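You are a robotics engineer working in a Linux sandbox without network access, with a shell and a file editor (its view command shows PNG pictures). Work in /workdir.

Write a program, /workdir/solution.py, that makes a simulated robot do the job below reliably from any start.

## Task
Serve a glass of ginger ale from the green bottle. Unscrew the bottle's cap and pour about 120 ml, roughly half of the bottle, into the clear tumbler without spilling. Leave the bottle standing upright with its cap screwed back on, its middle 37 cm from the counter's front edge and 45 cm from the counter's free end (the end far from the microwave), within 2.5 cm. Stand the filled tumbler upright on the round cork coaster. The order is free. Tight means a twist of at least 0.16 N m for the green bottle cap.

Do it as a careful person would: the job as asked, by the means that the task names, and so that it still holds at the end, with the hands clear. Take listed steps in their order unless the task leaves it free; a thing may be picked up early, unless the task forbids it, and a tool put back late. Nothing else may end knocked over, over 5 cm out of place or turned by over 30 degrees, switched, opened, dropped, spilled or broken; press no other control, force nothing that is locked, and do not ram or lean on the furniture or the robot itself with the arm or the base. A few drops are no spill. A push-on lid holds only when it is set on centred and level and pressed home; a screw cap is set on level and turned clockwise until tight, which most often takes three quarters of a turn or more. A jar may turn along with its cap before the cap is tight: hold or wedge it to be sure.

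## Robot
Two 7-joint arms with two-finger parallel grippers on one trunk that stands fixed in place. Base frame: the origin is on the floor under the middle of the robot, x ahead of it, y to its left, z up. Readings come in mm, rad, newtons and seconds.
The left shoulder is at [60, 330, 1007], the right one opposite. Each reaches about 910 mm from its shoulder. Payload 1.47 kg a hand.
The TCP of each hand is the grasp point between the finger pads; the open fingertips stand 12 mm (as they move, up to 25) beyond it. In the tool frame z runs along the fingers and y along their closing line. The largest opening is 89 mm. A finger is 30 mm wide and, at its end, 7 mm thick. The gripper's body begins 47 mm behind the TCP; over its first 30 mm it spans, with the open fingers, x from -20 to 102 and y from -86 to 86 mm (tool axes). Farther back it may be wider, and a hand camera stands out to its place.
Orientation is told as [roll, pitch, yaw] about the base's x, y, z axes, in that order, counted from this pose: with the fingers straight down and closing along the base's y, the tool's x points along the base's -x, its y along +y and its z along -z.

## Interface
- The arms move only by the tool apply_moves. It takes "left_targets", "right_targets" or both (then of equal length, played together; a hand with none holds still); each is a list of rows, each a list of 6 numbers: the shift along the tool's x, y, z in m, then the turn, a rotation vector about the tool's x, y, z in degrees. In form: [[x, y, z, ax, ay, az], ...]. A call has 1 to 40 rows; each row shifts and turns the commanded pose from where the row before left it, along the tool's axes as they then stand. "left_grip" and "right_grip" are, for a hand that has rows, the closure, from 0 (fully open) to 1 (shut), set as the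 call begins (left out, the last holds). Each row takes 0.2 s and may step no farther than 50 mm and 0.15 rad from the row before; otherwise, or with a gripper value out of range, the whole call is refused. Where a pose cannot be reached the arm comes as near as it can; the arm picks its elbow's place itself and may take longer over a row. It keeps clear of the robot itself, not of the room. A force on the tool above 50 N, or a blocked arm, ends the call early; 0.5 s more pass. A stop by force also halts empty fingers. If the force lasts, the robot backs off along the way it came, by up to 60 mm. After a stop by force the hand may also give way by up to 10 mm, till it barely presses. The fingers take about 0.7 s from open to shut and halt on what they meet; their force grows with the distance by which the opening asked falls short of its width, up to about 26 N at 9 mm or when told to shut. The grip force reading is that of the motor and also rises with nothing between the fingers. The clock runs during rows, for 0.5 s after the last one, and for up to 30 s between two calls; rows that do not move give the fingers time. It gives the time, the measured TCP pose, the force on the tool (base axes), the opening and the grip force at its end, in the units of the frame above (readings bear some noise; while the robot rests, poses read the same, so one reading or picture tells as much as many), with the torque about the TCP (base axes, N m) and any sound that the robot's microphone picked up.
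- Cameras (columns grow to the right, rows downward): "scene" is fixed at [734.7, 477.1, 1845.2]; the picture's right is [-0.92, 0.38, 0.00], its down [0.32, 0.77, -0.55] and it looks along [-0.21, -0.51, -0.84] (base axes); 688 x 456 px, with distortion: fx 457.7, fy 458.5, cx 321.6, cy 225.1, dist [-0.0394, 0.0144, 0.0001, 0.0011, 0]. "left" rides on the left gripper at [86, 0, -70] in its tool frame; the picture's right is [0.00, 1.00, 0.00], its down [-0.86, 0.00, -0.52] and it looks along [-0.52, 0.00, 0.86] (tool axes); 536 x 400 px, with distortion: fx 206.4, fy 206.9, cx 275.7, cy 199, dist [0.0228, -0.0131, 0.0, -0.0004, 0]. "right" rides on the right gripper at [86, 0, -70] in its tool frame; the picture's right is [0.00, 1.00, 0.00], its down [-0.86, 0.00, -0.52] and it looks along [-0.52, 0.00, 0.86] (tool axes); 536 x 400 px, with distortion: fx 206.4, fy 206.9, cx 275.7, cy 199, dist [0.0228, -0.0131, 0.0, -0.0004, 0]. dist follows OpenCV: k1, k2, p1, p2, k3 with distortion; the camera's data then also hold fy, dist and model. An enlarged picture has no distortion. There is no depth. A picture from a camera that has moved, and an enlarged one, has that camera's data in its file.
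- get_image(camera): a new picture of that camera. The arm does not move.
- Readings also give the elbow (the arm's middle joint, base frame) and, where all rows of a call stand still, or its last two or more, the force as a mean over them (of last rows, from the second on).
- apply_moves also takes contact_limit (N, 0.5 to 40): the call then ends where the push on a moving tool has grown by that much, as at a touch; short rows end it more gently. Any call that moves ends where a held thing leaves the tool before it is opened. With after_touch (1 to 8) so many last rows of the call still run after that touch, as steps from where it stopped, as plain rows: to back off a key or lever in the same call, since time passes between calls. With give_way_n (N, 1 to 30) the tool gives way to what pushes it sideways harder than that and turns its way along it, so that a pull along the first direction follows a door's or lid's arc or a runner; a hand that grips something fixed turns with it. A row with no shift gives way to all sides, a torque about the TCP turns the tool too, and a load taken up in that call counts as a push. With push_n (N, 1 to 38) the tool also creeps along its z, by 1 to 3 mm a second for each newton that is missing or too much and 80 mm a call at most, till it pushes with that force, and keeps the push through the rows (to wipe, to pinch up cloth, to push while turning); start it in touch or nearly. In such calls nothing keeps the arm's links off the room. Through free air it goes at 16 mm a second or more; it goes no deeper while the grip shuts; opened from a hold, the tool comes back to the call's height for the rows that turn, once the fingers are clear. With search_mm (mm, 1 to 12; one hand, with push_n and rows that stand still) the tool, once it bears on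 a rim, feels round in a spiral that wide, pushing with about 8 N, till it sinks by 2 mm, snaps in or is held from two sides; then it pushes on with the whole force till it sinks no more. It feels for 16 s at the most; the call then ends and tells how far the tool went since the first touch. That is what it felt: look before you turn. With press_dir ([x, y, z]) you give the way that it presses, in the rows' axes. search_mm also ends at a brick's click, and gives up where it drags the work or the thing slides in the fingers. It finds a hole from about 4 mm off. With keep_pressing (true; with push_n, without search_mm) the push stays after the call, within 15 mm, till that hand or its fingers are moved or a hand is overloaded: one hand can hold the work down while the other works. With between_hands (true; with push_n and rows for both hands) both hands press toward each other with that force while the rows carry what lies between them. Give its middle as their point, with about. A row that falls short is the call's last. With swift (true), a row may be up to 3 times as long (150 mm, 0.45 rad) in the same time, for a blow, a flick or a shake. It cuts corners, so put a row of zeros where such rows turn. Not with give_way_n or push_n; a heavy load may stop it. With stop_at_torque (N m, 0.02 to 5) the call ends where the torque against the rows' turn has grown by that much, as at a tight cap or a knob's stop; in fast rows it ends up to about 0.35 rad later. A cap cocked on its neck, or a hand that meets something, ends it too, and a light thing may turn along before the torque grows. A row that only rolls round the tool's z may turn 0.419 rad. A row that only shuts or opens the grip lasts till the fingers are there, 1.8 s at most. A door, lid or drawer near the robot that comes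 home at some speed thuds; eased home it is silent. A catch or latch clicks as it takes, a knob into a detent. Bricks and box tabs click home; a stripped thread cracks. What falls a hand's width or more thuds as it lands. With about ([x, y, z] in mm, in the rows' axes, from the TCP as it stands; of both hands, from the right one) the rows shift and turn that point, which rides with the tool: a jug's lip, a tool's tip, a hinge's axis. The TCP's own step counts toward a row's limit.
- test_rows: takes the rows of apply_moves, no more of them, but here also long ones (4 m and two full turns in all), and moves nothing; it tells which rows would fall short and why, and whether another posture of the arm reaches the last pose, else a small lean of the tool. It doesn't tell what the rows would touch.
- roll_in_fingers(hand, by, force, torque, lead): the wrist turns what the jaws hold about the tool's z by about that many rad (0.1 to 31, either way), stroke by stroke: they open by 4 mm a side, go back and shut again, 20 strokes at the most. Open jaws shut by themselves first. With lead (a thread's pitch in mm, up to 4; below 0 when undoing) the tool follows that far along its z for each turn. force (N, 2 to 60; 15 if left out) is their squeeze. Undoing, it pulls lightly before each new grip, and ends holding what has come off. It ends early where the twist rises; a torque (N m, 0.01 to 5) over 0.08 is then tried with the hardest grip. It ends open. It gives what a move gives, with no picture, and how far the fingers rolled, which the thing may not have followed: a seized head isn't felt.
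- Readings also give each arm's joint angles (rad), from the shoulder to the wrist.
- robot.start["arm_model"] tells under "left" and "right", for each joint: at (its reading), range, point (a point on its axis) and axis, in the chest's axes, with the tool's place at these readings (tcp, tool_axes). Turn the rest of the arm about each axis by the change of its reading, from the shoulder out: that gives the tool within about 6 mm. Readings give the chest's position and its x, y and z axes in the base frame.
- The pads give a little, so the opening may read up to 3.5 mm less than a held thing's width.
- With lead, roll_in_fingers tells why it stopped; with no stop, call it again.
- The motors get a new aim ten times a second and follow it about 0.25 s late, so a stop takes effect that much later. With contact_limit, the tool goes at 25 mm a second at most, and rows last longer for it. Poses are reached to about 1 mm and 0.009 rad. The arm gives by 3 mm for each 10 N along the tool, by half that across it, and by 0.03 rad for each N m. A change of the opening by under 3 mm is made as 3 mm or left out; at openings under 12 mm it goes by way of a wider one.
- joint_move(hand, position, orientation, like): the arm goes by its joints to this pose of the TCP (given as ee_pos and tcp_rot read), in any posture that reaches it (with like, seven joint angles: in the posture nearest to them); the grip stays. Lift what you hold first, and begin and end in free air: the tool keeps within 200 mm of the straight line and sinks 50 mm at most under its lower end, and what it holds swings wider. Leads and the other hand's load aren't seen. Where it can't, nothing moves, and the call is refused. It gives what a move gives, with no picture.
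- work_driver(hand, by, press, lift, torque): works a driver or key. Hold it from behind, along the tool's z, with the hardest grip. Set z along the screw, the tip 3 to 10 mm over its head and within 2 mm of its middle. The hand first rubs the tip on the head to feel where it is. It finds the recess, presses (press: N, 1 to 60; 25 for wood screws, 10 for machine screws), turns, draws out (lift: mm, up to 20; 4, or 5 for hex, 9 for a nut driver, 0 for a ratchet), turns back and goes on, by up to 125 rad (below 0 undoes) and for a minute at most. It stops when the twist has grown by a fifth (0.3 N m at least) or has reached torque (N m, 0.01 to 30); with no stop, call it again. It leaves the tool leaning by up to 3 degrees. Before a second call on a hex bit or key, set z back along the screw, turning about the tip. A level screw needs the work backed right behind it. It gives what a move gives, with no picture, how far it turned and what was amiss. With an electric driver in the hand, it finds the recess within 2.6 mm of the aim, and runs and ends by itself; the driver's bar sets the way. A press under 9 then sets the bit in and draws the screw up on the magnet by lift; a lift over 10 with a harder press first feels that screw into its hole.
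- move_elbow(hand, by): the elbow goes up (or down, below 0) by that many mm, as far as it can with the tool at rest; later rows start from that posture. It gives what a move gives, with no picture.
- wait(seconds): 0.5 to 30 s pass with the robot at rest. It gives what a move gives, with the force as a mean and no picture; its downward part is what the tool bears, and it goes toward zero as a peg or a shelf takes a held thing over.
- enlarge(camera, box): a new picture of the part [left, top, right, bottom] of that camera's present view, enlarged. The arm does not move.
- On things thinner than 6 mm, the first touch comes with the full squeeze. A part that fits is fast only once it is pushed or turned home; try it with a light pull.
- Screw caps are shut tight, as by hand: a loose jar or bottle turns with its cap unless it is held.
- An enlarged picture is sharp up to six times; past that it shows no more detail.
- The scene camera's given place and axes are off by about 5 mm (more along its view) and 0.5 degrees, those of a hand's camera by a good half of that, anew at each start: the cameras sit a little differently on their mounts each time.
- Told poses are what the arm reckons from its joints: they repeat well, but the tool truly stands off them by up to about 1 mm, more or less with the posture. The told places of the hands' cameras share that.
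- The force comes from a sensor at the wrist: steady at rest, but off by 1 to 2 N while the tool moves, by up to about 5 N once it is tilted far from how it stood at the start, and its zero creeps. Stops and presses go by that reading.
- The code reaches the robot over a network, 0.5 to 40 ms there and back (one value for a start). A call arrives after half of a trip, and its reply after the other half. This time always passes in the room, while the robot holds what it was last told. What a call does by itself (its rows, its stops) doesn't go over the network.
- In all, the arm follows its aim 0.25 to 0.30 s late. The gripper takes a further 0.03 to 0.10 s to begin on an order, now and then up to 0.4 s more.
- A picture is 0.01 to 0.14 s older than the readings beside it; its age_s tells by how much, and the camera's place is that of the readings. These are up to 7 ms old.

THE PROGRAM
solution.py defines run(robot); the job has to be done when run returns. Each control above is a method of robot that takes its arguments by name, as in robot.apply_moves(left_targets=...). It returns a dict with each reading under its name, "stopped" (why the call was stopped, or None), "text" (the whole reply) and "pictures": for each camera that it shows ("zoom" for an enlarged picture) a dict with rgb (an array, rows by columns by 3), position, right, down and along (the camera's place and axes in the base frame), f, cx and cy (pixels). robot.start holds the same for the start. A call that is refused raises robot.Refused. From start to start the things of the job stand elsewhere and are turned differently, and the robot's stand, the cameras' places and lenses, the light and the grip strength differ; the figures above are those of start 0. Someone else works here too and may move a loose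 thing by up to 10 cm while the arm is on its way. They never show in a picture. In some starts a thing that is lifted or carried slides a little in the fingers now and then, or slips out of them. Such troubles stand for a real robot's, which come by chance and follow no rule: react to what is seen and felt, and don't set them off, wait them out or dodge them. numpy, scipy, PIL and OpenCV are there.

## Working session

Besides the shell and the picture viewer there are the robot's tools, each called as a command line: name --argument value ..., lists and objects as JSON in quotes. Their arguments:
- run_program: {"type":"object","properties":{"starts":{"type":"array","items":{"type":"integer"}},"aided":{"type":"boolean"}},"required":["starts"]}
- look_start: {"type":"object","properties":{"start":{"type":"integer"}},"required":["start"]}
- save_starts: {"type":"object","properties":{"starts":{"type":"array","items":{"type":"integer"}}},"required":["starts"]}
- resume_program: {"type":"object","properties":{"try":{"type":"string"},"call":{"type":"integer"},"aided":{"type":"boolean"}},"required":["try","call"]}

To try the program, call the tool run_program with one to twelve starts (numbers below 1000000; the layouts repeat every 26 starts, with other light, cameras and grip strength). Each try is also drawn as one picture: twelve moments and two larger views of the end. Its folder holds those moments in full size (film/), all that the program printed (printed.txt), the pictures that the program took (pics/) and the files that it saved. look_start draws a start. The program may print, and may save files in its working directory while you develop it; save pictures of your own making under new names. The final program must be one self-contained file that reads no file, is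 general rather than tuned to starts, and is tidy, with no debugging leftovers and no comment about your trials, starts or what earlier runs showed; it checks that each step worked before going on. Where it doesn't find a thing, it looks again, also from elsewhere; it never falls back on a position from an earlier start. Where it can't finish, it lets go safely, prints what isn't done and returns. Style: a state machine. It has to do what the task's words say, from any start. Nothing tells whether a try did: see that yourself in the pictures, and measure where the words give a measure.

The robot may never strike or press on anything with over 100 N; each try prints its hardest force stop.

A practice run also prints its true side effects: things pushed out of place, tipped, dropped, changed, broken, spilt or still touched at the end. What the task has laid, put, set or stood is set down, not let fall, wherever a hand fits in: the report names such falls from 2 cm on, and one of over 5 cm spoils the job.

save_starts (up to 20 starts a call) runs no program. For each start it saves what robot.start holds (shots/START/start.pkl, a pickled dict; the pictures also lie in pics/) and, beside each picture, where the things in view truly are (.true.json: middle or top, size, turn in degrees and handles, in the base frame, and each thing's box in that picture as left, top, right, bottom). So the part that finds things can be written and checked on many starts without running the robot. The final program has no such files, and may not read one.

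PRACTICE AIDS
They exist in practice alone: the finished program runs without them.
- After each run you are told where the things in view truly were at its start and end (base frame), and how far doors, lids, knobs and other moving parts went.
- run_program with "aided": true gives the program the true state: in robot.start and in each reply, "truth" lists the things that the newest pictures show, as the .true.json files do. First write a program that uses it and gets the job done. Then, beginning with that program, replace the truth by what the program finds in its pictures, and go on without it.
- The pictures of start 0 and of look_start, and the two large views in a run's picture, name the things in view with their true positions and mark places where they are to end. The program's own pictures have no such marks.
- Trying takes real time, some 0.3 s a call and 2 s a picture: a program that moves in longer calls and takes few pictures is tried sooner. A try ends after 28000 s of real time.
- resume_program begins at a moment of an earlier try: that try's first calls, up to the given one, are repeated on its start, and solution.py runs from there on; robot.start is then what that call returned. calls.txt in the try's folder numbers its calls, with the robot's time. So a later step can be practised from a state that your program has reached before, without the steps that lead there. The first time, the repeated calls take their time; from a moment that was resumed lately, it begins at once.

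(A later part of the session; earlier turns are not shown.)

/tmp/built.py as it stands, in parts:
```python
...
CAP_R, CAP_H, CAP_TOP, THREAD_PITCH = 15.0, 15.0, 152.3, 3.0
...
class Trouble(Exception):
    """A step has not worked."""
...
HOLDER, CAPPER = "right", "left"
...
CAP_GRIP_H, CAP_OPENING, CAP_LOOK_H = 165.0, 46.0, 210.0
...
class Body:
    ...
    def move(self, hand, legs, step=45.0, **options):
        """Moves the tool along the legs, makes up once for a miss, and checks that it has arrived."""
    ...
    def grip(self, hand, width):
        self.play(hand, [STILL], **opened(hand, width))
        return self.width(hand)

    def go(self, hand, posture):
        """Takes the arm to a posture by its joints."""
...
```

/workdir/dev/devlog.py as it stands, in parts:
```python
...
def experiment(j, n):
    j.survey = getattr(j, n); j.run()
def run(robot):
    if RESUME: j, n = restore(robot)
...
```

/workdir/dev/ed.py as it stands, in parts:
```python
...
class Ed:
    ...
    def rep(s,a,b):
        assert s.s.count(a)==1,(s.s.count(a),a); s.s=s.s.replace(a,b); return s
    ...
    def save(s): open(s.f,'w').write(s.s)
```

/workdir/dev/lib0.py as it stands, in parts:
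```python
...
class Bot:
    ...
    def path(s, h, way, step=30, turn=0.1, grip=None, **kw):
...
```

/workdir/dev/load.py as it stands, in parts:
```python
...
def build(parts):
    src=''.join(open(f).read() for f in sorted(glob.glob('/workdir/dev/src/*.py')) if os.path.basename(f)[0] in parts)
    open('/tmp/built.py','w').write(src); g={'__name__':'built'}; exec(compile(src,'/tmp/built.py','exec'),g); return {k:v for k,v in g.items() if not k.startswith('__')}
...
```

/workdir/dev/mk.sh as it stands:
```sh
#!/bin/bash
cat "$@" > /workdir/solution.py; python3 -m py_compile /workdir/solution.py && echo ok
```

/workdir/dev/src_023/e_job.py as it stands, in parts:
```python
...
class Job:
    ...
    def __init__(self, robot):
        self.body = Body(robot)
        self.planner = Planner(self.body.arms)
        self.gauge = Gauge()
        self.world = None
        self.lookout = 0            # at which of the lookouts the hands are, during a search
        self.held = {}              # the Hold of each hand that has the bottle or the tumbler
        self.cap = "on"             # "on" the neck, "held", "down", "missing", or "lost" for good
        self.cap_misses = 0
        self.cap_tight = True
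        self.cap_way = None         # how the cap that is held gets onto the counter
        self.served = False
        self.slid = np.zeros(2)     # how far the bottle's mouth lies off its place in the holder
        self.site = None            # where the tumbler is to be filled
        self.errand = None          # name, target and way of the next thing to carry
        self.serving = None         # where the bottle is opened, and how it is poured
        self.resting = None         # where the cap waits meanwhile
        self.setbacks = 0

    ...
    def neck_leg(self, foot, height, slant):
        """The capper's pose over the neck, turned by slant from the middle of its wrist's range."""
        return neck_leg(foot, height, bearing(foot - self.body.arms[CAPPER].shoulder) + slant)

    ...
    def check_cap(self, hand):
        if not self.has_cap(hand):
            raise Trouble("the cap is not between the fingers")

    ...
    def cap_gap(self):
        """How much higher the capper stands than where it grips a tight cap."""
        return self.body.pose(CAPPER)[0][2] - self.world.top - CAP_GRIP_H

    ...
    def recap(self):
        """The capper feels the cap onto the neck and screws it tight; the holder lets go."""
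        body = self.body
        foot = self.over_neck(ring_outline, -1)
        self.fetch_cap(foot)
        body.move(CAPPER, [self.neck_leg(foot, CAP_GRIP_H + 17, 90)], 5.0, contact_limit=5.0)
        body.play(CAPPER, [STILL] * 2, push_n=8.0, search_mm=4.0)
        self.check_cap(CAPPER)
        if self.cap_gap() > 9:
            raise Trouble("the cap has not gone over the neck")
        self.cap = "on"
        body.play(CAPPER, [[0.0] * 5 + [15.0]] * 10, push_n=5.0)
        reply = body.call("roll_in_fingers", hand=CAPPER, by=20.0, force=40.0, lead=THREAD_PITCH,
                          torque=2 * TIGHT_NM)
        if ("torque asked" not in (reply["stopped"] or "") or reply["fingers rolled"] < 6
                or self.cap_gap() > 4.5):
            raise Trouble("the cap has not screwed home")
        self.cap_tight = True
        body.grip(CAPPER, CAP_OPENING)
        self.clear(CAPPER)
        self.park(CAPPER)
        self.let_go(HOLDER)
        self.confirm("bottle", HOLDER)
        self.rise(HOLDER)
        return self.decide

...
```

View /workdir/my/a.png

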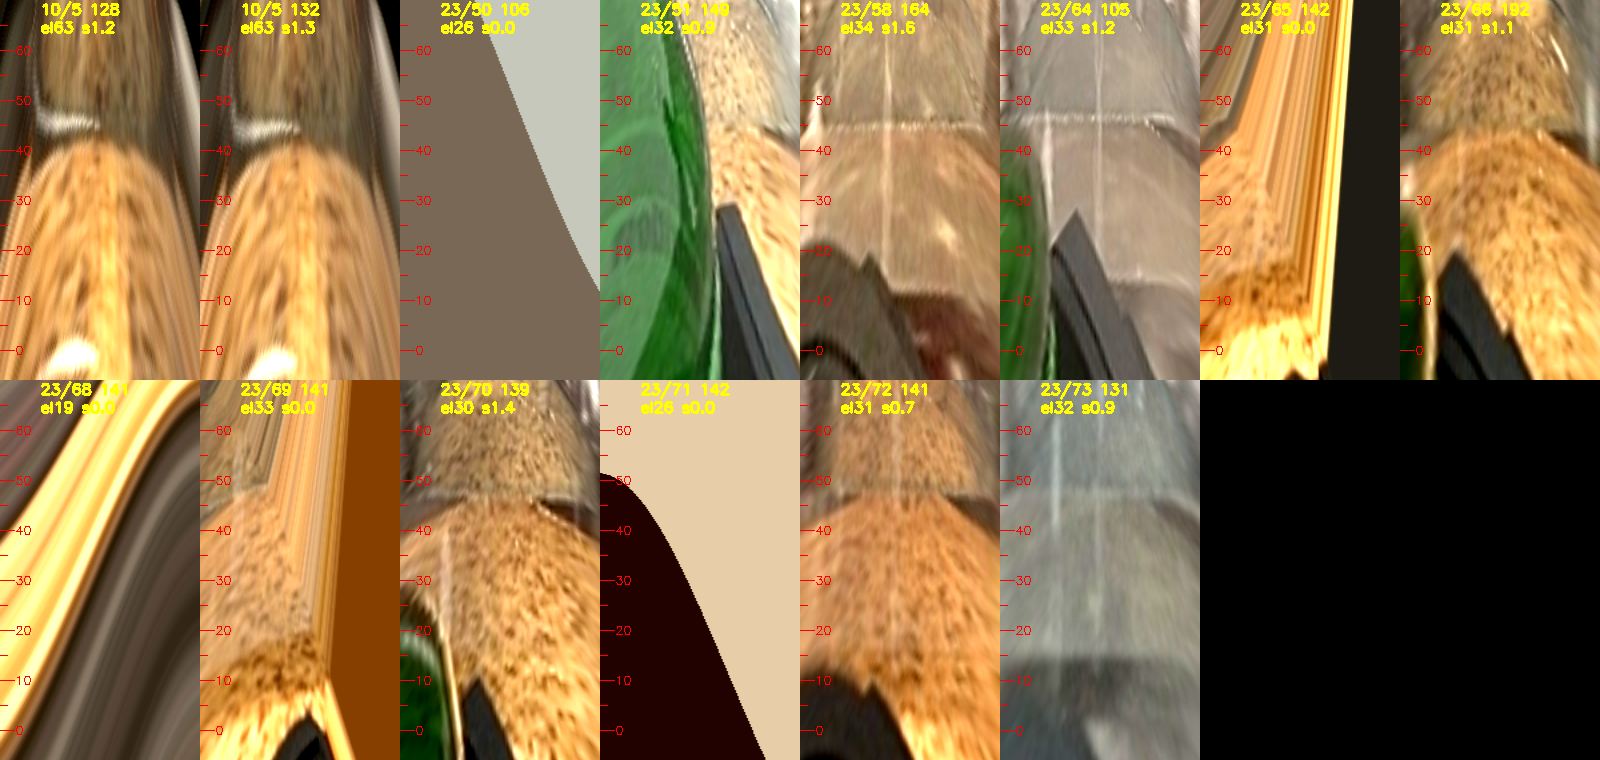

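```bash
cd /workdir/dev; cat > /tmp/p2.py <<'EOF'
import sys; sys.path.insert(0,'/workdir/dev')
from ed import Ed
e=Ed('src/e_job.py')
e.rep('''        if self.cap_gap() > 9:
            raise Trouble("the cap has not gone over the neck")
        self.cap = "on"
''','''        self.cap = "on"
        if self.cap_gap() > 8.5:
            body.grip(CAPPER, 2 * CAP_R + 6)
            body.move(CAPPER, [self.neck_leg(foot, CAP_GRIP_H + 5.5, 90)], 2.0, contact_limit=4.0)
            body.grip(CAPPER, 0.0)
            self.check_cap(CAPPER)
''')
e.rep('''        """The capper feels the cap onto the neck and screws it tight; the holder lets go."""
''','''        """The capper feels the cap onto the neck and screws it tight; the holder lets go.

        A cap that has slid towards the fingertips is gripped anew once it sits on the neck.
        """
''')
e.save()
EOF
python3 /tmp/p2.py; ./mk.sh src/*.py devlog.py; sed -n 255,330p ../runs/023_start69/log.txt | cut -c1-260; cat mkres.py; ls ../runs/023_start69/ | head -50
```

```text
ok
#142 t=294.6 (2s) apply_moves {'right_targets': 1, 'contact_limit': 4.0} | r p[462.5, 63.2, 986.7] w72.4 F[0.1, -0.4, 0.9] T[-0.12, 0.02, 0.01] q[0.03, 0.17, 0.43, 2.31, 1.92, 1.12, -2.54]  ["right joints allow a turn about the tool's z of: [5.585, -0.524]"]
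#143 t=295.6 (3s) wait {'seconds': 0.5} | l p[349.8, 520.2, 1215.7] w88.4 F[0.09, -0.29, 0.3] T[0.03, 0.01, -0.03] q[0.23, -0.4, -0.56, 1.63, -0.22, 1.85, 0.18] | r p[462.5, 63.1, 986.6] w72.4 F[0.12, -0.47, 1.19] T[-0.19, 0.03, 0.02] q[0.03, 0.17, 0.43, 2.31,
#144 t=297.2 (3s) apply_moves {'right_targets': 1, 'right_grip': 1.0} | r p[462.4, 63.1, 986.7] w52.0 F[0.1, -0.52, 1.27] T[-0.15, 0.01, 0.03] q[0.03, 0.17, 0.43, 2.31, 1.92, 1.12, -2.54]  ["right joints allow a turn about the tool's z of: [5.585, -0.524]"]
===== recap
#145 t=302.0 (11s) apply_moves {'left_targets': 21, 'left_grip': 0.48} | l p[463.1, 62.6, 1135.2] w45.6 F[0.1, 0.0, 0.5] T[0.0, 0.02, -0.02] q[0.86, 0.05, -0.29, 1.5, 0.01, 1.59, -1.58]  ["left joints allow a turn about the tool's z of: [1.396, -4.538]"]
#146 t=302.0 (2s) enlarge {'camera': 'left', 'box': [187, 160, 363, 292]}  
      neck [ 0.2 -0.2  0. ] 0.75
#147 t=304.3 (6s) apply_moves {'left_targets': 8} | l p[463.3, 62.7, 1134.9] w45.6 F[0.0, -0.3, 0.5] T[0.04, -0.01, -0.03] q[0.85, 0.05, -0.27, 1.5, 0.02, 1.6, 1.56]  ["left joints allow a turn about the tool's z of: [4.538, -1.396]"]
#148 t=304.3 (3s) enlarge {'camera': 'left', 'box': [185, 160, 361, 292]}  
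      neck [ 0.72 -2.73  0.  ] 0.47
      neck at [463.23  61.6  925.43]
#149 t=308.2 (9s) apply_moves {'left_targets': 16} | l p[537.5, 197.3, 1117.8] w45.6 F[0.2, -0.4, 0.5] T[0.05, 0.03, -0.02] q[0.59, 0.08, -0.34, 1.52, 0.03, 1.55, -0.34]  ["left joints allow a turn about the tool's z of: [2.618, -3.316]"]
#150 t=309.4 (3s) apply_moves {'left_targets': 3, 'left_grip': 0.48} | l p[536.4, 197.0, 1003.4] w46.0 F[0.1, -0.2, 0.4] T[0.01, 0.01, -0.02] q[0.58, 0.06, -0.32, 1.86, 0.02, 1.22, -0.33]  ["left joints allow a turn about the tool's z of: [2.618, -3.316]"]
#151 t=309.4 (2s) enlarge {'camera': 'left', 'box': [200, 145, 352, 259]}  
      find cap 1 [([536.4, 196.6, 925.4], 1.74)]
#152 t=309.4 (3s) enlarge {'camera': 'left', 'box': [222, 165, 330, 245]}  
      attitude (array([536.39, 196.65, 925.43]), array([0., 0., 1.])) hollow -0.115
#153 t=312.1 (5s) apply_moves {'left_targets': 1} | l p[537.2, 196.2, 982.7] w45.6 F[-0.1, -0.2, 0.4] T[0.02, -0.02, -0.02] q[0.58, 0.08, -0.32, 1.91, 0.03, 1.16, -0.33]  ["left joints allow a turn about the tool's z of: [2.618, -3.316]"]
#154 t=313.9 (4s) apply_moves {'left_targets': 6, 'contact_limit': 3.0} | l p[536.3, 196.8, 953.1] w45.6 F[0.1, -0.1, 0.6] T[0.02, 0.03, -0.02] q[0.57, 0.1, -0.31, 1.97, 0.03, 1.07, -0.34]  ["left joints allow a turn about the tool's z of: [2.618, -3.316]"]
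#155 t=315.1 (3s) apply_moves {'left_targets': 1, 'left_grip': 1.0} | l p[536.3, 196.8, 953.1] w30.0 F[0.12, -0.06, 0.58] T[0.02, 0.02, -0.02] q[0.57, 0.1, -0.31, 1.97, 0.03, 1.07, -0.34]  ["left joints allow a turn about the tool's z of: [2.618, -3.316]"]
      truth green bottle cap [536. 196. 933.] {'yaw': 127.0, 'tilt': 0, 'foot_top_z': [925.0, 940.0]}
#156 t=316.1 (2s) apply_moves {'left_targets': 1, 'left_grip': 0.48} | l p[536.3, 196.8, 953.1] w46.4 F[0.12, -0.04, 0.6] T[0.03, 0.03, -0.02] q[0.57, 0.1, -0.31, 1.97, 0.03, 1.07, -0.34]  ["left joints allow a turn about the tool's z of: [2.618, -3.316]"]
#157 t=317.5 (3s) apply_moves {'left_targets': 4} | l p[536.2, 197.0, 953.1] w46.4 F[0.0, -0.3, 0.5] T[0.05, 0.0, -0.03] q[0.61, 0.1, -0.35, 1.97, 0.04, 1.08, 1.23]  ["left joints allow a turn about the tool's z of: [4.189, -1.745]"]
#158 t=319.0 (4s) apply_moves {'left_targets': 1, 'left_grip': 1.0} | l p[536.2, 196.9, 953.1] w30.0 F[0.02, -0.38, 0.56] T[0.06, 0.02, -0.03] q[0.61, 0.1, -0.35, 1.97, 0.04, 1.08, 1.23]  ["left joints allow a turn about the tool's z of: [4.189, -1.745]"]
      truth green bottle cap [535. 197. 933.] {'yaw': 127.0, 'tilt': 0, 'foot_top_z': [925.0, 940.0]}
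#159 t=327.6 (27s) apply_moves {'left_targets': 40} | l p[462.0, 61.3, 1118.7] w30.0 F[0.1, -0.3, 0.4] T[0.04, 0.0, -0.04] q[0.69, 0.04, -0.1, 1.56, 0.01, 1.54, 1.44]  ["left joints allow a turn about the tool's z of: [4.363, -1.571]"]
      truth green bottle cap [ 461.   61. 1094.] {'yaw': 127.0, 'tilt': 1, 'foot_top_z': [1086.0, 1101.0]}
#160 t=328.4 (4s) apply_moves {'left_targets': 1} | l p[462.1, 61.3, 1118.6] w30.0 F[0.2, -0.5, 0.2] T[0.08, 0.02, -0.02] q[0.69, 0.04, -0.1, 1.56, 0.01, 1.54, 1.56]  ["left joints allow a turn about the tool's z of: [4.538, -1.396]"]
#161 t=329.6 (3s) apply_moves {'left_targets': 3, 'contact_limit': 5.0} | l p[463.4, 61.7, 1106.8] w30.0 F[-0.1, -0.3, 0.5] T[0.03, -0.02, -0.03] q[0.69, 0.03, -0.1, 1.61, -0.0, 1.5, 1.57]  ["left joints allow a turn about the tool's z of: [4.538, -1.396]"]
      truth green bottle cap [ 463.   62. 1082.] {'yaw': 135.0, 'tilt': 1, 'foot_top_z': [1074.0, 1089.0]}
#162 t=347.1 (51s) apply_moves {'left_targets': 2, 'push_n': 8.0, 'search_mm': 4.0} | l p[463.8, 62.1, 1101.4] w30.0 F[-0.11, -0.24, 8.09] T[0.02, 0.1, -0.04] q[0.67, 0.02, -0.09, 1.63, 0.0, 1.48, 1.55]  ["left joints allow a turn about the tool's z of: [4.538
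      truth green bottle cap [ 463.   62. 1076.] {'yaw': 134.0, 'tilt': 0, 'foot_top_z': [1068.0, 1084.0]}
  !! #162 recap TROUBLE the cap has not gone over the neck
recap: the cap has not gone over the neck
===== recover
#163 t=355.1 (23s) apply_moves {'left_targets': 37} | l p[536.0, 200.4, 958.6] w30.0 F[0.1, -0.5, 0.5] T[0.07, 0.0, -0.02] q[0.43, 0.09, -0.17, 1.96, 0.01, 1.09, -0.31]  ["left joints allow a turn about the tool's z of: [2.618, -3.316]"]
      truth green bottle cap [535. 201. 934.] {'yaw': 46.0, 'tilt': 1, 'foot_top_z': [926.0, 941.0]}
  !! #163 recover TROUBLE the left hand has not arrived
recover: the left hand has not arrived
===== recover
#164 t=363.7 (25s) apply_moves {'left_targets': 40} | l p[537.6, 197.5, 1035.0] w30.0 F[0.1, -0.4, 0.5] T[0.06, 0.0, -0.03] q[0.39, 0.06, -0.12, 1.78, 0.0, 1.31, -0.32]  ["left joints allow a turn about the tool's z of: [2.618, -3.316]"]
      truth green bottle cap [ 537.  198. 1010.] {'yaw': 44.0, 'tilt': 1, 'foot_top_z': [1002.0, 1017.0]}
#165 t=365.3 (5s) apply_moves {'left_targets': 5} | l p[537.6, 197.2, 965.0] w30.0 F[-0.1, -0.3, 0.3] T[0.05, -0.01, -0.03] q[0.39, 0.09, -0.12, 1.94, 0.01, 1.11, -0.33]  ["left joints allow a turn about the tool's z of: [2.618, -3.316]"]
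      truth green bottle cap [537. 197. 940.] {'yaw': 44.0, 'tilt': 1, 'foot_top_z': [932.0, 948.0]}
#166 t=366.9 (4s) apply_moves {'left_targets': 7, 'contact_limit': 2.5} | l p[538.0, 197.0, 957.9] w30.0 F[-0.3, -0.1, 0.9] T[0.01, -0.02, -0.02] q[0.39, 0.1, -0.12, 1.95, 0.01, 1.09, -0.33] STOP stopped in row 5 (left hand): the force on the tool changed by a
      truth green bottle cap [537. 197. 933.] {'yaw': 44.0, 'tilt': 1, 'foot_top_z': [925.0, 940.0]}
#167 t=367.9 (3s) apply_moves {'left_targets': 1, 'left_grip': 0.48} | l p[538.0, 197.0, 957.8] w46.0 F[0.05, -0.23, 0.48] T[0.02, 0.0, -0.02] q[0.39, 0.1, -0.12, 1.95, 0.01, 1.09, -0.33]  ["left joints allow a turn about the tool's z of: [2.618, -3.316]"]
#168 t=369.1 (2s) apply_moves {'left_targets': 3} | l p[537.3, 196.8, 1007.5] w46.0 F[0.1, -0.4, 0.0] T[0.06, 0.01, -0.04] q[0.38, 0.06, -0.11, 1.85, 0.0, 1.23, -0.32]  ["left joints allow a turn about the tool's z of: [2.618, -3.316]"]
#169 t=369.1 (1s) enlarge {'camera': 'left', 'box': [201, 144, 349, 255]}  
      find cap 1 [([536.9, 196.5, 925.4], 1.76)]
#170 t=369.1 (2s) enlarge {'camera': 'left', 'box': [224, 163, 329, 241]}  
      attitude (array([536.88, 196.52, 925.43]), array([0., 0., 1.])) hollow -0.119
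#171 t=372.0 (5s) apply_moves {'left_targets': 4} | l p[537.1, 197.6, 1150.3] w46.0 F[0.2, -0.1, -0.1] T[0.02, 0.02, -0.04] q[0.37, 0.11, -0.1, 1.38, 0.01, 1.65, -0.33]  ["left joints allow a turn about the tool's z of: [2.618, -3.316]"]
#172 t=373.2 (2s) apply_moves {'left_targets': 1, 'left_grip': 0.0} | l p[537.1, 197.4, 1150.7] w88.8 F[0.08, -0.05, 0.21] T[0.0, 0.01, -0.03] q[0.37, 0.11, -0.1, 1.38, 0.01, 1.65, -0.33]  ["left joints allow a turn about the tool's z of: [2.618, -3.316]"]
#173 t=374.2 (2s) apply_moves {'right_targets': 3, 'contact_limit': 3.5} | r p[462.5, 62.8, 986.5] w52.0 F[-0.4, -0.4, 1.3] T[-0.12, 0.01, -0.08] q[0.03, 0.17, 0.42, 2.31, 1.92, 1.12, -2.54] STOP stopped in row 3 (right hand): the force on the tool changed by 
#174 t=375.2 (2s) wait {'seconds': 0.5} | l p[537.1, 197.4, 1150.7] w88.8 F[0.01, -0.08, 0.21] T[0.02, 0.01, -0.03] q[0.37, 0.11, -0.1, 1.38, 0.01, 1.65, -0.33] | r p[462.5, 62.8, 986.5] w52.0 F[-0.16, -0.39, 1.3] T[-0.13, 0.0, -0.05] q[0.03, 0.17, 0.42, 2.31,
#175 t=376.4 (3s) apply_moves {'right_targets': 1, 'right_grip': 0.0} | r p[462.5, 62.8, 986.5] w88.8 F[-0.38, -0.56, 1.25] T[-0.16, 0.02, -0.05] q[0.03, 0.17, 0.42, 2.31, 1.92, 1.12, -2.54]  ["right joints allow a turn about the tool's z of: [5.585, -0.524]"]
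#176 t=377.8 (4s) apply_moves {'right_targets': 3} | r p[454.9, -16.7, 993.1] w88.8 F[-0.1, -0.8, 1.1] T[-0.15, 0.02, -0.01] q[-0.09, 0.04, 0.32, 2.44, 1.78, 1.29, -2.5]  ["right joints allow a turn about the tool's z of: [5.411, -0.524]"]
#177 t=379.3 (4s) apply_moves {'right_targets': 4} | r p[454.3, -16.8, 1151.2] w88.8 F[-0.5, -0.8, 1.2] T[-0.17, 0.01, -0.08] q[-0.08, -0.27, 0.29, 2.33, 1.7, 1.31, -2.06]  ["right joints allow a turn about the tool's z of: [5.061, -0.873]"]
#178 t=379.3 (2s) enlarge {'camera': 'right', 'box': [175, 217, 377, 368]}  
      find bottle 1 [([463.0, 62.6, 925.4], 2.76)]
#179 t=379.3 (3s) enlarge {'camera': 'scene', 'box': [281, 315, 396, 391]}  
      find coaster 1 [([622.8, 39.1, 925.4], 1.69)]
#180 t=379.3 (2s) enlarge {'camera': 'scene', 'box': [272, 292, 408, 382]}  
      find tumbler 1 [([622.5, 36.3, 931.4], 2.51), ([622.5, 36.3, 931.4], 2.51), ([639.5, 45.2, 931.4], 0.44), ([604.0, 50.8, 931.4], 0.26)]
#181 t=379.3 (3s) enlarge {'camera': 'left', 'box': [232, 111, 321, 178]}  
      find cap 1 [([537.0, 196.6, 925.4], 1.72)]
===== decide
   errand ('bottle', array([460.,  60., 925.]), namespace(hand='right', grip=Grip(height=61.0, pitch=5.0, width=52.0, cost=0.0), first=np.float64(52.139532613382244), last=np.float64(64.29644116055033), via=array([574.89, -37.97, 925.21]), posture=array([-0.26
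   serving namespace(hand='right', grip=Grip(height=61.0, pitch=5.0, width=52.0, cost=0.0), station=array([461.3 ,  62.2 , 925.43]), first=np.float64(84.31960159983723), yaw=np.float64(84.0), posture=array([-0.15, -0.28,  0.36,  2.33,  1.72,  1.32, -2.06]), he
   resting (array([537.26, 197.52, 925.43]), array([ 499.76,  130.02, 1117.91]), np.float64(6.378938379652384))
===== prepare
   errand ('bottle', array([460.,  60., 925.]), namespace(hand='right', grip=Grip(height=61.0, pitch=5.0, width=52.0, cost=0.0), first=np.float64(52.139532613382244), last=np.float64(64.29644116055033), via=array([574.89, -37.97, 925.21]), posture=array([-0.26
   serving namespace(hand='right', grip=Grip(height=61.0, pitch=5.0, width=52.0, cost=0.0), station=array([463.  ,  62.57, 925.43]), first=np.float64(84.27065069743038), yaw=None, posture=array([-0.15, -0.28,  0.36,  2.33,  1.72,  1.32, -2.06]), held=array([-0
   resting (array([536.96, 196.65, 925.43]), array([ 499.98,  129.61, 1118.13]), np.float64(4.194443756926326))
===== hold
#!/usr/bin/env python3
# mkres.py run call [extra.py ...]: dev build that resumes from a job snapshot
import sys,pickle,base64,zlib,glob,re,subprocess,numpy as np,os
run,call=sys.argv[1],int(sys.argv[2])
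d='/workdir/runs/'+run
snap=open(d+'/job%03d.pkl'%call,'rb').read()
s=int(re.search(r'start(\d+)',run)[1])
if not os.path.exists(d+'/start.pkl'): d=([os.path.dirname(f) for f in sorted(glob.glob('/workdir/runs/*_start%d/start.pkl'%s))] or [d])[-1]
if os.path.exists(d+'/start.pkl'): st=pickle.load(open(d+'/start.pkl','rb'))
else:
    st=pickle.load(open('/workdir/shots/%d/start.pkl'%s,'rb'))
    st['pictures']={c:{**p,'rgb':p['rgb'].shape} for c,p in st['pictures'].items()}
blob=base64.b85encode(zlib.compress(pickle.dumps((snap,st,call)))).decode()
open('/tmp/res.py','w').write('\nRESUME = %r\n'%blob)
subprocess.run(['./mk.sh']+sorted(glob.glob('src/*.py'))+['devlog.py','/tmp/res.py']+sys.argv[3:])
calls.txt
film
film.png
job015.pkl
job050.pkl
job076.pkl
job085.pkl
job104.pkl
job132.pkl
job144.pkl
job162.pkl
job163.pkl
job181.pkl
job190.pkl
job205.pkl
job217.pkl
job222.pkl
job229.pkl
job238.pkl
job245.pkl
job262.pkl
job278.pkl
job294.pkl
job310.pkl
job326.pkl
job342.pkl
job358.pkl
job374.pkl
job390.pkl
job406.pkl
job422.pkl
job438.pkl
job454.pkl
job470.pkl
job486.pkl
job502.pkl
job518.pkl
job534.pkl
job550.pkl
job566.pkl
job582.pkl
job598.pkl
job613.pkl
job629.pkl
job645.pkl
job661.pkl
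job677.pkl
job693.pkl
job709.pkl
job725.pkl
```

```bash
cd /workdir/dev; ./mkres.py 023_start69 144; sed -n 140,147p ../runs/023_start69/calls.txt | cut -c1-150; (python3 t_right2.py 2 > /tmp/r2.txt 2>&1 &) 
```

```text
ok
140 293.6 s apply_moves
141 293.6 s enlarge
142 294.6 s apply_moves
143 295.6 s wait
144 297.2 s apply_moves
145 302.0 s apply_moves
146 302.1 s enlarge
147 304.3 s apply_moves
```

resume_program --try "023_start69" --call 144 --aided true

```text
start 69: the program ran to its end; ended at 299 s after 1 calls; force stops 0; side effects: green bottle is still touched; picture: runs/024_start69/film.png
truly, at the start (base frame, mm): green bottle middle [690.0, -135.0, 999.0], turned -156.0 degrees; tumbler middle [604.0, -241.0, 971.0], turned -5.0 degrees; counter top top [735.0, 120.0, 925.0], turned 0.0 degrees; coaster middle [621.0, 38.0, 928.0], turned -36.0 degrees; green bottle cap middle [690.0, -135.0, 1070.0], turned -156.0 degrees
truly, at the end (base frame, mm): green bottle middle [463.0, 62.0, 999.0], turned -144.0 degrees; tumbler middle [621.0, 36.0, 977.0], turned 19.0 degrees; counter top top [735.0, 120.0, 925.0], turned 0.0 degrees; coaster middle [621.0, 38.0, 928.0], turned -36.0 degrees; green bottle cap middle [537.0, 197.0, 932.0], turned 127.0 degrees; top counter drawer middle [603.0, -220.0, 773.0], slid to 0.0 (shut 0.0, open 400.0); pill bottle middle [840.0, 200.0, 986.0], turned 0.0 degrees; pill bottle cap middle [840.0, 200.0, 1044.0], turned 0.0 degrees; second counter drawer middle [603.0, 380.0, 773.0], slid to 0.0 (shut 0.0, open 400.0)
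truly, parts that move: top counter drawer slides from 0 (shut) to 400 (open) mm: 0 at the start, 0 to 0 on the way, 0 at the end; second counter drawer slides from 0 (shut) to 400 (open) mm: 0 at the start, 0 to 0 on the way, 0 at the end
^^^^^^^^^^^^^^^^^^^^^^^^^^^^^^^^^^^^^^^^^^^^^^^^^^^^^^^^^^^^^^^^^^^^^^^^^^^^^^^^^^^^^^^^^^^^^^^^^^^^
_pickle.PicklingError: Can't pickle <class '<run_path>.Job'>: import of module '<run_path>' failed

end t=299 real=934 calls=145 setbacks=0 ['the cap is not tight on the bottle', 'the bottle is not at its place']
```

```bash
cd /workdir/dev; python3 - <<'EOF'
s=open('devlog.py').read()
s=s.replace('''    j.survey = getattr(j, n); j.run()
''','''    def once():
        del j.survey
        return getattr(j, n)
    j.survey = once; j.run()
''')
open('devlog.py','w').write(s)
EOF
./mkres.py 023_start69 144; cat /tmp/r2.txt
```

```text
ok
0 [ 47. -19.] [-0.8 -0.6  0. ] cl24 !!!! lost 12s
0 [125. 146.] [-0.9  0.4  0. ] cl166 l30/120,-45>1 c2 14s
0 [ 11. 175.] [0.4 0.9 0. ] cl148 l120/30,-90>1 c2 13s
2 [ 25. 126.] [0.3 1.  0. ] cl101 l30/120,-45>1 c2 20s
2 [-59.  99.] [0. 0. 1.] cl88 2s
2 [63. 56.] [-0. -0. -1.] cl50 l30/120,45>-0 c30 l120/30,-135>1 c12 22s
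4 [115.  48.] [ 0.5 -0.9  0. ] cl98 l30/30,-45>-0 c38 l30/120,0>-1 c69 l30/120,0>-0 c28 l120/30,135>1 c3 67s
4 [ 38. -91.] [-0.7 -0.7  0. ] cl72 l30/120,45>1 c9 12s
4 [-93.  -9.] [-0. -0. -1.] cl67 l30/120,0>-0 c31 l120/30,135>1 c3 22s
6 [58. 90.] [-0.7  0.7  0. ] cl29 l120/30,-135>1 c8 16s
6 [-31.  37.] [0. 0. 1.] cl22 l30/30,0>1 c9 11s
6 [ 16. 137.] [-0. -0. -1.] cl90 l30/120,45>-0 c26 l120/30,-135>1 c10 19s
8 [46. 98.] [-0.7 -0.7  0. ] cl81 l90/90,-45>0 c27 l30/120,90>1 c2 28s
8 [174. 111.] [-0. -0. -1.] cl179 l30/120,0>-0 c28 l120/30,-135>1 c3 19s
8 [ 49. 125.] [-1.   0.2  0. ] cl107 l30/120,135>1 c3 11s
10 [-73. 132.] [0. 0. 1.] cl124 4s
10 [-77.  20.] [-0.4 -0.9  0. ] cl53 l30/120,0>1 c11 11s
10 [-49. -47.] [0. 0. 1.] cl41 r30/30,0>1 c9 10s
12 [-23.  42.] [0. 0. 1.] cl20 l30/30,0>1 c11 18s
12 [32. 35.] [ 0.5 -0.9  0. ] cl21 !!!! lost 7s
12 [ -18. -130.] [-0. -0. -1.] cl104 l30/120,0>-0 c30 l120/30,45>1 c1 29s
14 [60. 20.] [0. 1. 0.] cl36 !!!! lost 10s
14 [-37.  96.] [0.4 0.9 0. ] cl68 l90/90,90>0 c32 l120/30,-90>1 c4 20s
14 [-2. 66.] [ 1.  -0.3  0. ] cl39 !!!! lost 7s
16 [-49. -22.] [ 1.  -0.2  0. ] cl26 !!!! lost 13s
16 [-75.  73.] [0.9 0.4 0. ] cl78 l90/90,135>0 c33 l30/120,135>1 c4 22s
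16 [ 50. 168.] [-0.9  0.5  0. ] cl148 l30/120,135>1 c2 11s
18 [  6. 112.] [-0.7 -0.7  0. ] cl27 !!!! lost 10s
18 [ 0. 75.] [-0. -0. -1.] cl35 !!!! lost 8s
18 [-20. 125.] [-0. -0. -1.] cl55 !!!! lost 10s
20 [27. 98.] [-0.1 -1.   0. ] cl74 l30/30,-45>0 c26 l30/120,0>1 c1 38s
20 [ 10. -50.] [-0. -0. -1.] cl24 !!!! lost 9s
20 [  4. 139.] [-0. -0. -1.] cl112 l30/120,90>-0 c24 l90/90,0>0 c23 l90/90,0>0 c21 r30/120,-90>1 c14 45s
22 [ 15. 124.] [0. 0. 1.] cl98 5s
22 [ -48. -108.] [-0.7  0.7  0. ] cl91 r120/30,-90>1 c13 13s
22 [-3. 83.] [-1.  -0.3  0. ] cl56 l120/30,0>-1 c71 l30/120,0>-0 c25 l120/30,45>1 c1 31s
24 [130. -51.] [0. 0. 1.] cl81 l30/30,0>1 c2 20s
24 [ 52. -80.] [-0. -0. -1.] cl69 l30/120,0>-0 c37 l120/30,45>1 c1 25s
24 [-118.   92.] [0.9 0.3 0. ] cl123 l120/30,-45>1 c2 13s
```

resume_program --try "023_start69" --call 144 --aided true

```text
start 69: the program ran to its end; ended at 646 s after 159 calls; force stops 0; side effects: none; picture: runs/025_start69/film.png
truly, at the start (base frame, mm): green bottle middle [690.0, -135.0, 999.0], turned -156.0 degrees; tumbler middle [604.0, -241.0, 971.0], turned -5.0 degrees; counter top top [735.0, 120.0, 925.0], turned 0.0 degrees; coaster middle [621.0, 38.0, 928.0], turned -36.0 degrees; green bottle cap middle [690.0, -135.0, 1070.0], turned -156.0 degrees
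truly, at the end (base frame, mm): green bottle middle [755.0, -98.0, 999.0], turned -157.0 degrees; tumbler middle [621.0, 36.0, 977.0], turned 19.0 degrees; counter top top [735.0, 120.0, 925.0], turned 0.0 degrees; coaster middle [621.0, 38.0, 928.0], turned -36.0 degrees; soup can lid middle [550.0, 854.0, 1027.0], turned -10.0 degrees
truly, parts that move: top counter drawer slides from 0 (shut) to 400 (open) mm: 0 at the start, 0 to 0 on the way, 0 at the end; second counter drawer slides from 0 (shut) to 400 (open) mm: 0 at the start, 0 to 0 on the way, 0 at the end
end t=646 real=978 calls=303 setbacks=2 []
```

```bash
cd /workdir/dev; grep -n "=====\|!!\|search_mm\|roll_in\|attitude" ../runs/025_start69/log.txt | cut -c1-330; sed -n '/search_mm/,+22p' ../runs/025_start69/log.txt | head -50 | cut -c1-330
```

```text
6:===== recap
19:      attitude (array([536.39, 196.65, 925.43]), array([0., 0., 1.])) hollow -0.126
30:  !! #160 recap TROUBLE the left hand was stopped on its way
32:===== recover
73:===== decide
77:===== prepare
81:===== right_cap
89:      attitude (array([670.63, 347.33, 925.43]), array([-0., -0., -1.])) hollow 0.557
90:  !! #196 right_cap TROUBLE the cap lies otherwise than was thought
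92:===== recover
106:===== decide
110:===== prepare
114:===== right_cap
122:      attitude (array([671.28, 344.45, 925.43]), array([-0., -0., -1.])) hollow 0.546
136:      attitude (array([469.58, 217.53, 925.  ]), array([-0.87, -0.5 , -0.  ])) hollow 0.398
139:===== decide
143:===== prepare
147:===== right_cap
154:      attitude (array([472.06, 220.93, 925.  ]), array([-0.87, -0.5 , -0.  ])) hollow -0.017
169:      attitude (array([537.39, 200.51, 925.43]), array([0., 0., 1.])) hollow -0.065
172:===== decide
176:===== prepare
180:===== hold
194:===== recap
208:      attitude (array([536.84, 198.19, 925.43]), array([0., 0., 1.])) hollow -0.112
222:#264 t=531.6 (33s) apply_moves {'left_targets': 2, 'push_n': 8.0, 'search_mm': 4.0} | l p[464.2, 62.3, 1097.2] w30.4 F[-0.41, 0.45, 8.12] T[-0.05, 0.13, -0.01] q[0.66, 0.03, -0.08, 1.64, 0.01, 1.48, 1.54]  ["left joints allow a turn about the tool's z of: [4.538, -1.396]", 'the left tool went since the first touch: [0.4, 0.3
225:#266 t=585.6 (78s) roll_in_fingers {'hand': 'left', 'by': 20.0, 'force': 40.0, 'lead': 3.0, 'torque': 0.32} | l p[464.1, 61.9, 1091.3] w45.2 F[-0.37, 0.37, 0.41] T[-0.02, -0.05, -0.03] q[0.41, 0.02, 0.18, 1.66, -0.02, 1.46, -0.79] STOP the twist at the wrist rose to the torque asked for ['fingers rolled: 9.739', 'strokes: 6'
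237:===== decide
241:===== transfer
283:===== decide
287:===== inspect
#264 t=531.6 (33s) apply_moves {'left_targets': 2, 'push_n': 8.0, 'search_mm': 4.0} | l p[464.2, 62.3, 1097.2] w30.4 F[-0.41, 0.45, 8.12] T[-0.05, 0.13, -0.01] q[0.66, 0.03, -0.08, 1.64, 0.01, 1.48, 1.54]  ["left joints allow a turn about the tool's z of: [4.538, -1.396]", 'the left tool went since the first touch: [0.4, 0.3, 0.
      truth green bottle cap [ 464.   63. 1076.] {'yaw': 98.0, 'tilt': 0, 'foot_top_z': [1068.0, 1084.0]}
#265 t=534.1 (6s) apply_moves {'left_targets': 10, 'push_n': 5.0} | l p[464.1, 62.6, 1095.9] w30.4 F[-0.9, -1.2, 4.3] T[-0.15, -0.06, -0.02] q[0.6, 0.02, -0.02, 1.65, 0.0, 1.47, -1.05]  ["left joints allow a turn about the tool's z of: [1.92, -4.014]"]
#266 t=585.6 (78s) roll_in_fingers {'hand': 'left', 'by': 20.0, 'force': 40.0, 'lead': 3.0, 'torque': 0.32} | l p[464.1, 61.9, 1091.3] w45.2 F[-0.37, 0.37, 0.41] T[-0.02, -0.05, -0.03] q[0.41, 0.02, 0.18, 1.66, -0.02, 1.46, -0.79] STOP the twist at the wrist rose to the torque asked for ['fingers rolled: 9.739', 'strokes: 6', 's
      truth green bottle cap [ 463.   63. 1070.] {'yaw': 99.0, 'tilt': 0, 'foot_top_z': [1062.0, 1078.0]}
#267 t=586.4 (3s) apply_moves {'left_targets': 1, 'left_grip': 0.48} | l p[464.1, 61.9, 1091.2] w45.2 F[-0.27, 0.3, 0.41] T[-0.04, -0.03, -0.03] q[0.41, 0.02, 0.18, 1.66, -0.02, 1.46, -0.79]  ["left joints allow a turn about the tool's z of: [2.269, -3.84]"]
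#268 t=587.4 (2s) apply_moves {'left_targets': 2} | l p[464.0, 62.4, 1150.2] w45.2 F[0.2, 0.3, 0.2] T[-0.02, 0.04, -0.05] q[0.41, 0.06, 0.19, 1.44, -0.03, 1.64, -0.78]  ["left joints allow a turn about the tool's z of: [2.269, -3.84]"]
#269 t=588.6 (2s) apply_moves {'left_targets': 1, 'left_grip': 0.0} | l p[463.8, 62.4, 1150.5] w88.8 F[0.0, 0.3, 0.44] T[-0.03, 0.01, -0.05] q[0.41, 0.06, 0.19, 1.44, -0.03, 1.64, -0.78]  ["left joints allow a turn about the tool's z of: [2.269, -3.84]"]
#270 t=590.4 (3s) joint_move {'hand': 'left', 'like': [0.27, -0.41, -0.58, 1.63, -0.23, 1.86, 0.19]} | l p[349.4, 520.9, 1215.1] w88.8 F[0.1, 0.0, 0.6] T[0.02, 0.03, -0.04] q[0.24, -0.4, -0.56, 1.63, -0.22, 1.85, 0.18]  
#271 t=591.6 (2s) apply_moves {'right_targets': 1, 'right_grip': 0.0} | r p[462.8, 62.6, 985.9] w88.8 F[-0.54, -0.3, 1.22] T[-0.18, 0.01, -0.1] q[-0.0, 0.17, 0.46, 2.31, 1.92, 1.11, -2.54]  ["right joints allow a turn about the tool's z of: [5.585, -0.524]"]
      truth green bottle [463.  62. 999.] {'yaw': -143.0, 'tilt': 0, 'foot_top_z': [925.0, 1074.0]}
#272 t=592.8 (2s) apply_moves {'right_targets': 3} | r p[454.9, -16.9, 992.9] w88.8 F[-0.3, -0.2, 1.0] T[-0.14, 0.02, -0.05] q[-0.12, 0.04, 0.36, 2.44, 1.78, 1.29, -2.5]  ["right joints allow a turn about the tool's z of: [5.411, -0.524]"]
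#273 t=592.8 (2s) enlarge {'camera': 'right', 'box': [111, 55, 439, 300]}  
      find bottle 1 [([463.8, 63.1, 925.4], 3.58)]
#274 t=594.4 (3s) apply_moves {'right_targets': 4} | r p[454.6, -17.1, 1151.1] w88.8 F[-0.1, -0.4, 1.5] T[-0.21, 0.03, -0.01] q[-0.11, -0.27, 0.32, 2.33, 1.7, 1.31, -2.06]  ["right joints allow a turn about the tool's z of: [5.061, -0.873]"]
===== decide
   errand ('bottle', array([754.  , -99.  , 925.43]), namespace(hand='right', grip=Grip(height=61.0, pitch=5.0, width=52.0, cost=0.0), first=np.float64(79.25141468310059), last=np.float64(68.42256054646359), via=array([565.01, -96.53, 925.43]), posture=array([-0.14, -0.37,  0.38,  2.4 ,  1.8 ,  1.23, -2.05]), cost=np.float64(1.4
   serving namespace(hand='right', grip=Grip(height=61.0, pitch=5.0, width=52.0, cost=0.0), station=array([463.1 ,  62.7 , 925.43]), first=np.float64(84.30089036241017), yaw=None, posture=array([-0.15, -0.28,  0.36,  2.33,  1.72,  1.32, -2.06]), held=array([-0.03,  0.17,  0.49,  2.31,  1.92,  1.11, -2.55]), capping=array([ 0.7 ,
   resting (array([537.39, 200.51, 925.43]), array([ 499.95,  131.51, 1118.13]), np.float64(4.2398745075099))
===== transfer
#275 t=601.1 (11s) joint_move {'hand': 'left', 'like': [0.27, -0.41, -0.58, 1.63, -0.23, 1.86, 0.19]} | l p[350.1, 519.7, 1215.0] w88.8 F[0.0, 0.2, 0.6] T[0.0, 0.01, -0.04] q[0.24, -0.4, -0.56, 1.63, -0.22, 1.85, 0.18]  
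#276 t=602.0 (2s) joint_move {'hand': 'right', 'like': [-0.14, -0.37, 0.38, 2.4, 1.8, 1.23, -2.05]} | r p[449.1, -15.6, 1150.5] w88.8 F[-0.6, -0.3, 1.1] T[-0.15, 0.03, -0.08] q[-0.13, -0.36, 0.37, 2.4, 1.8, 1.23, -2.05]  
#277 t=602.0 (1s) enlarge {'camera': 'right', 'box': [174, 217, 376, 367]}  
```

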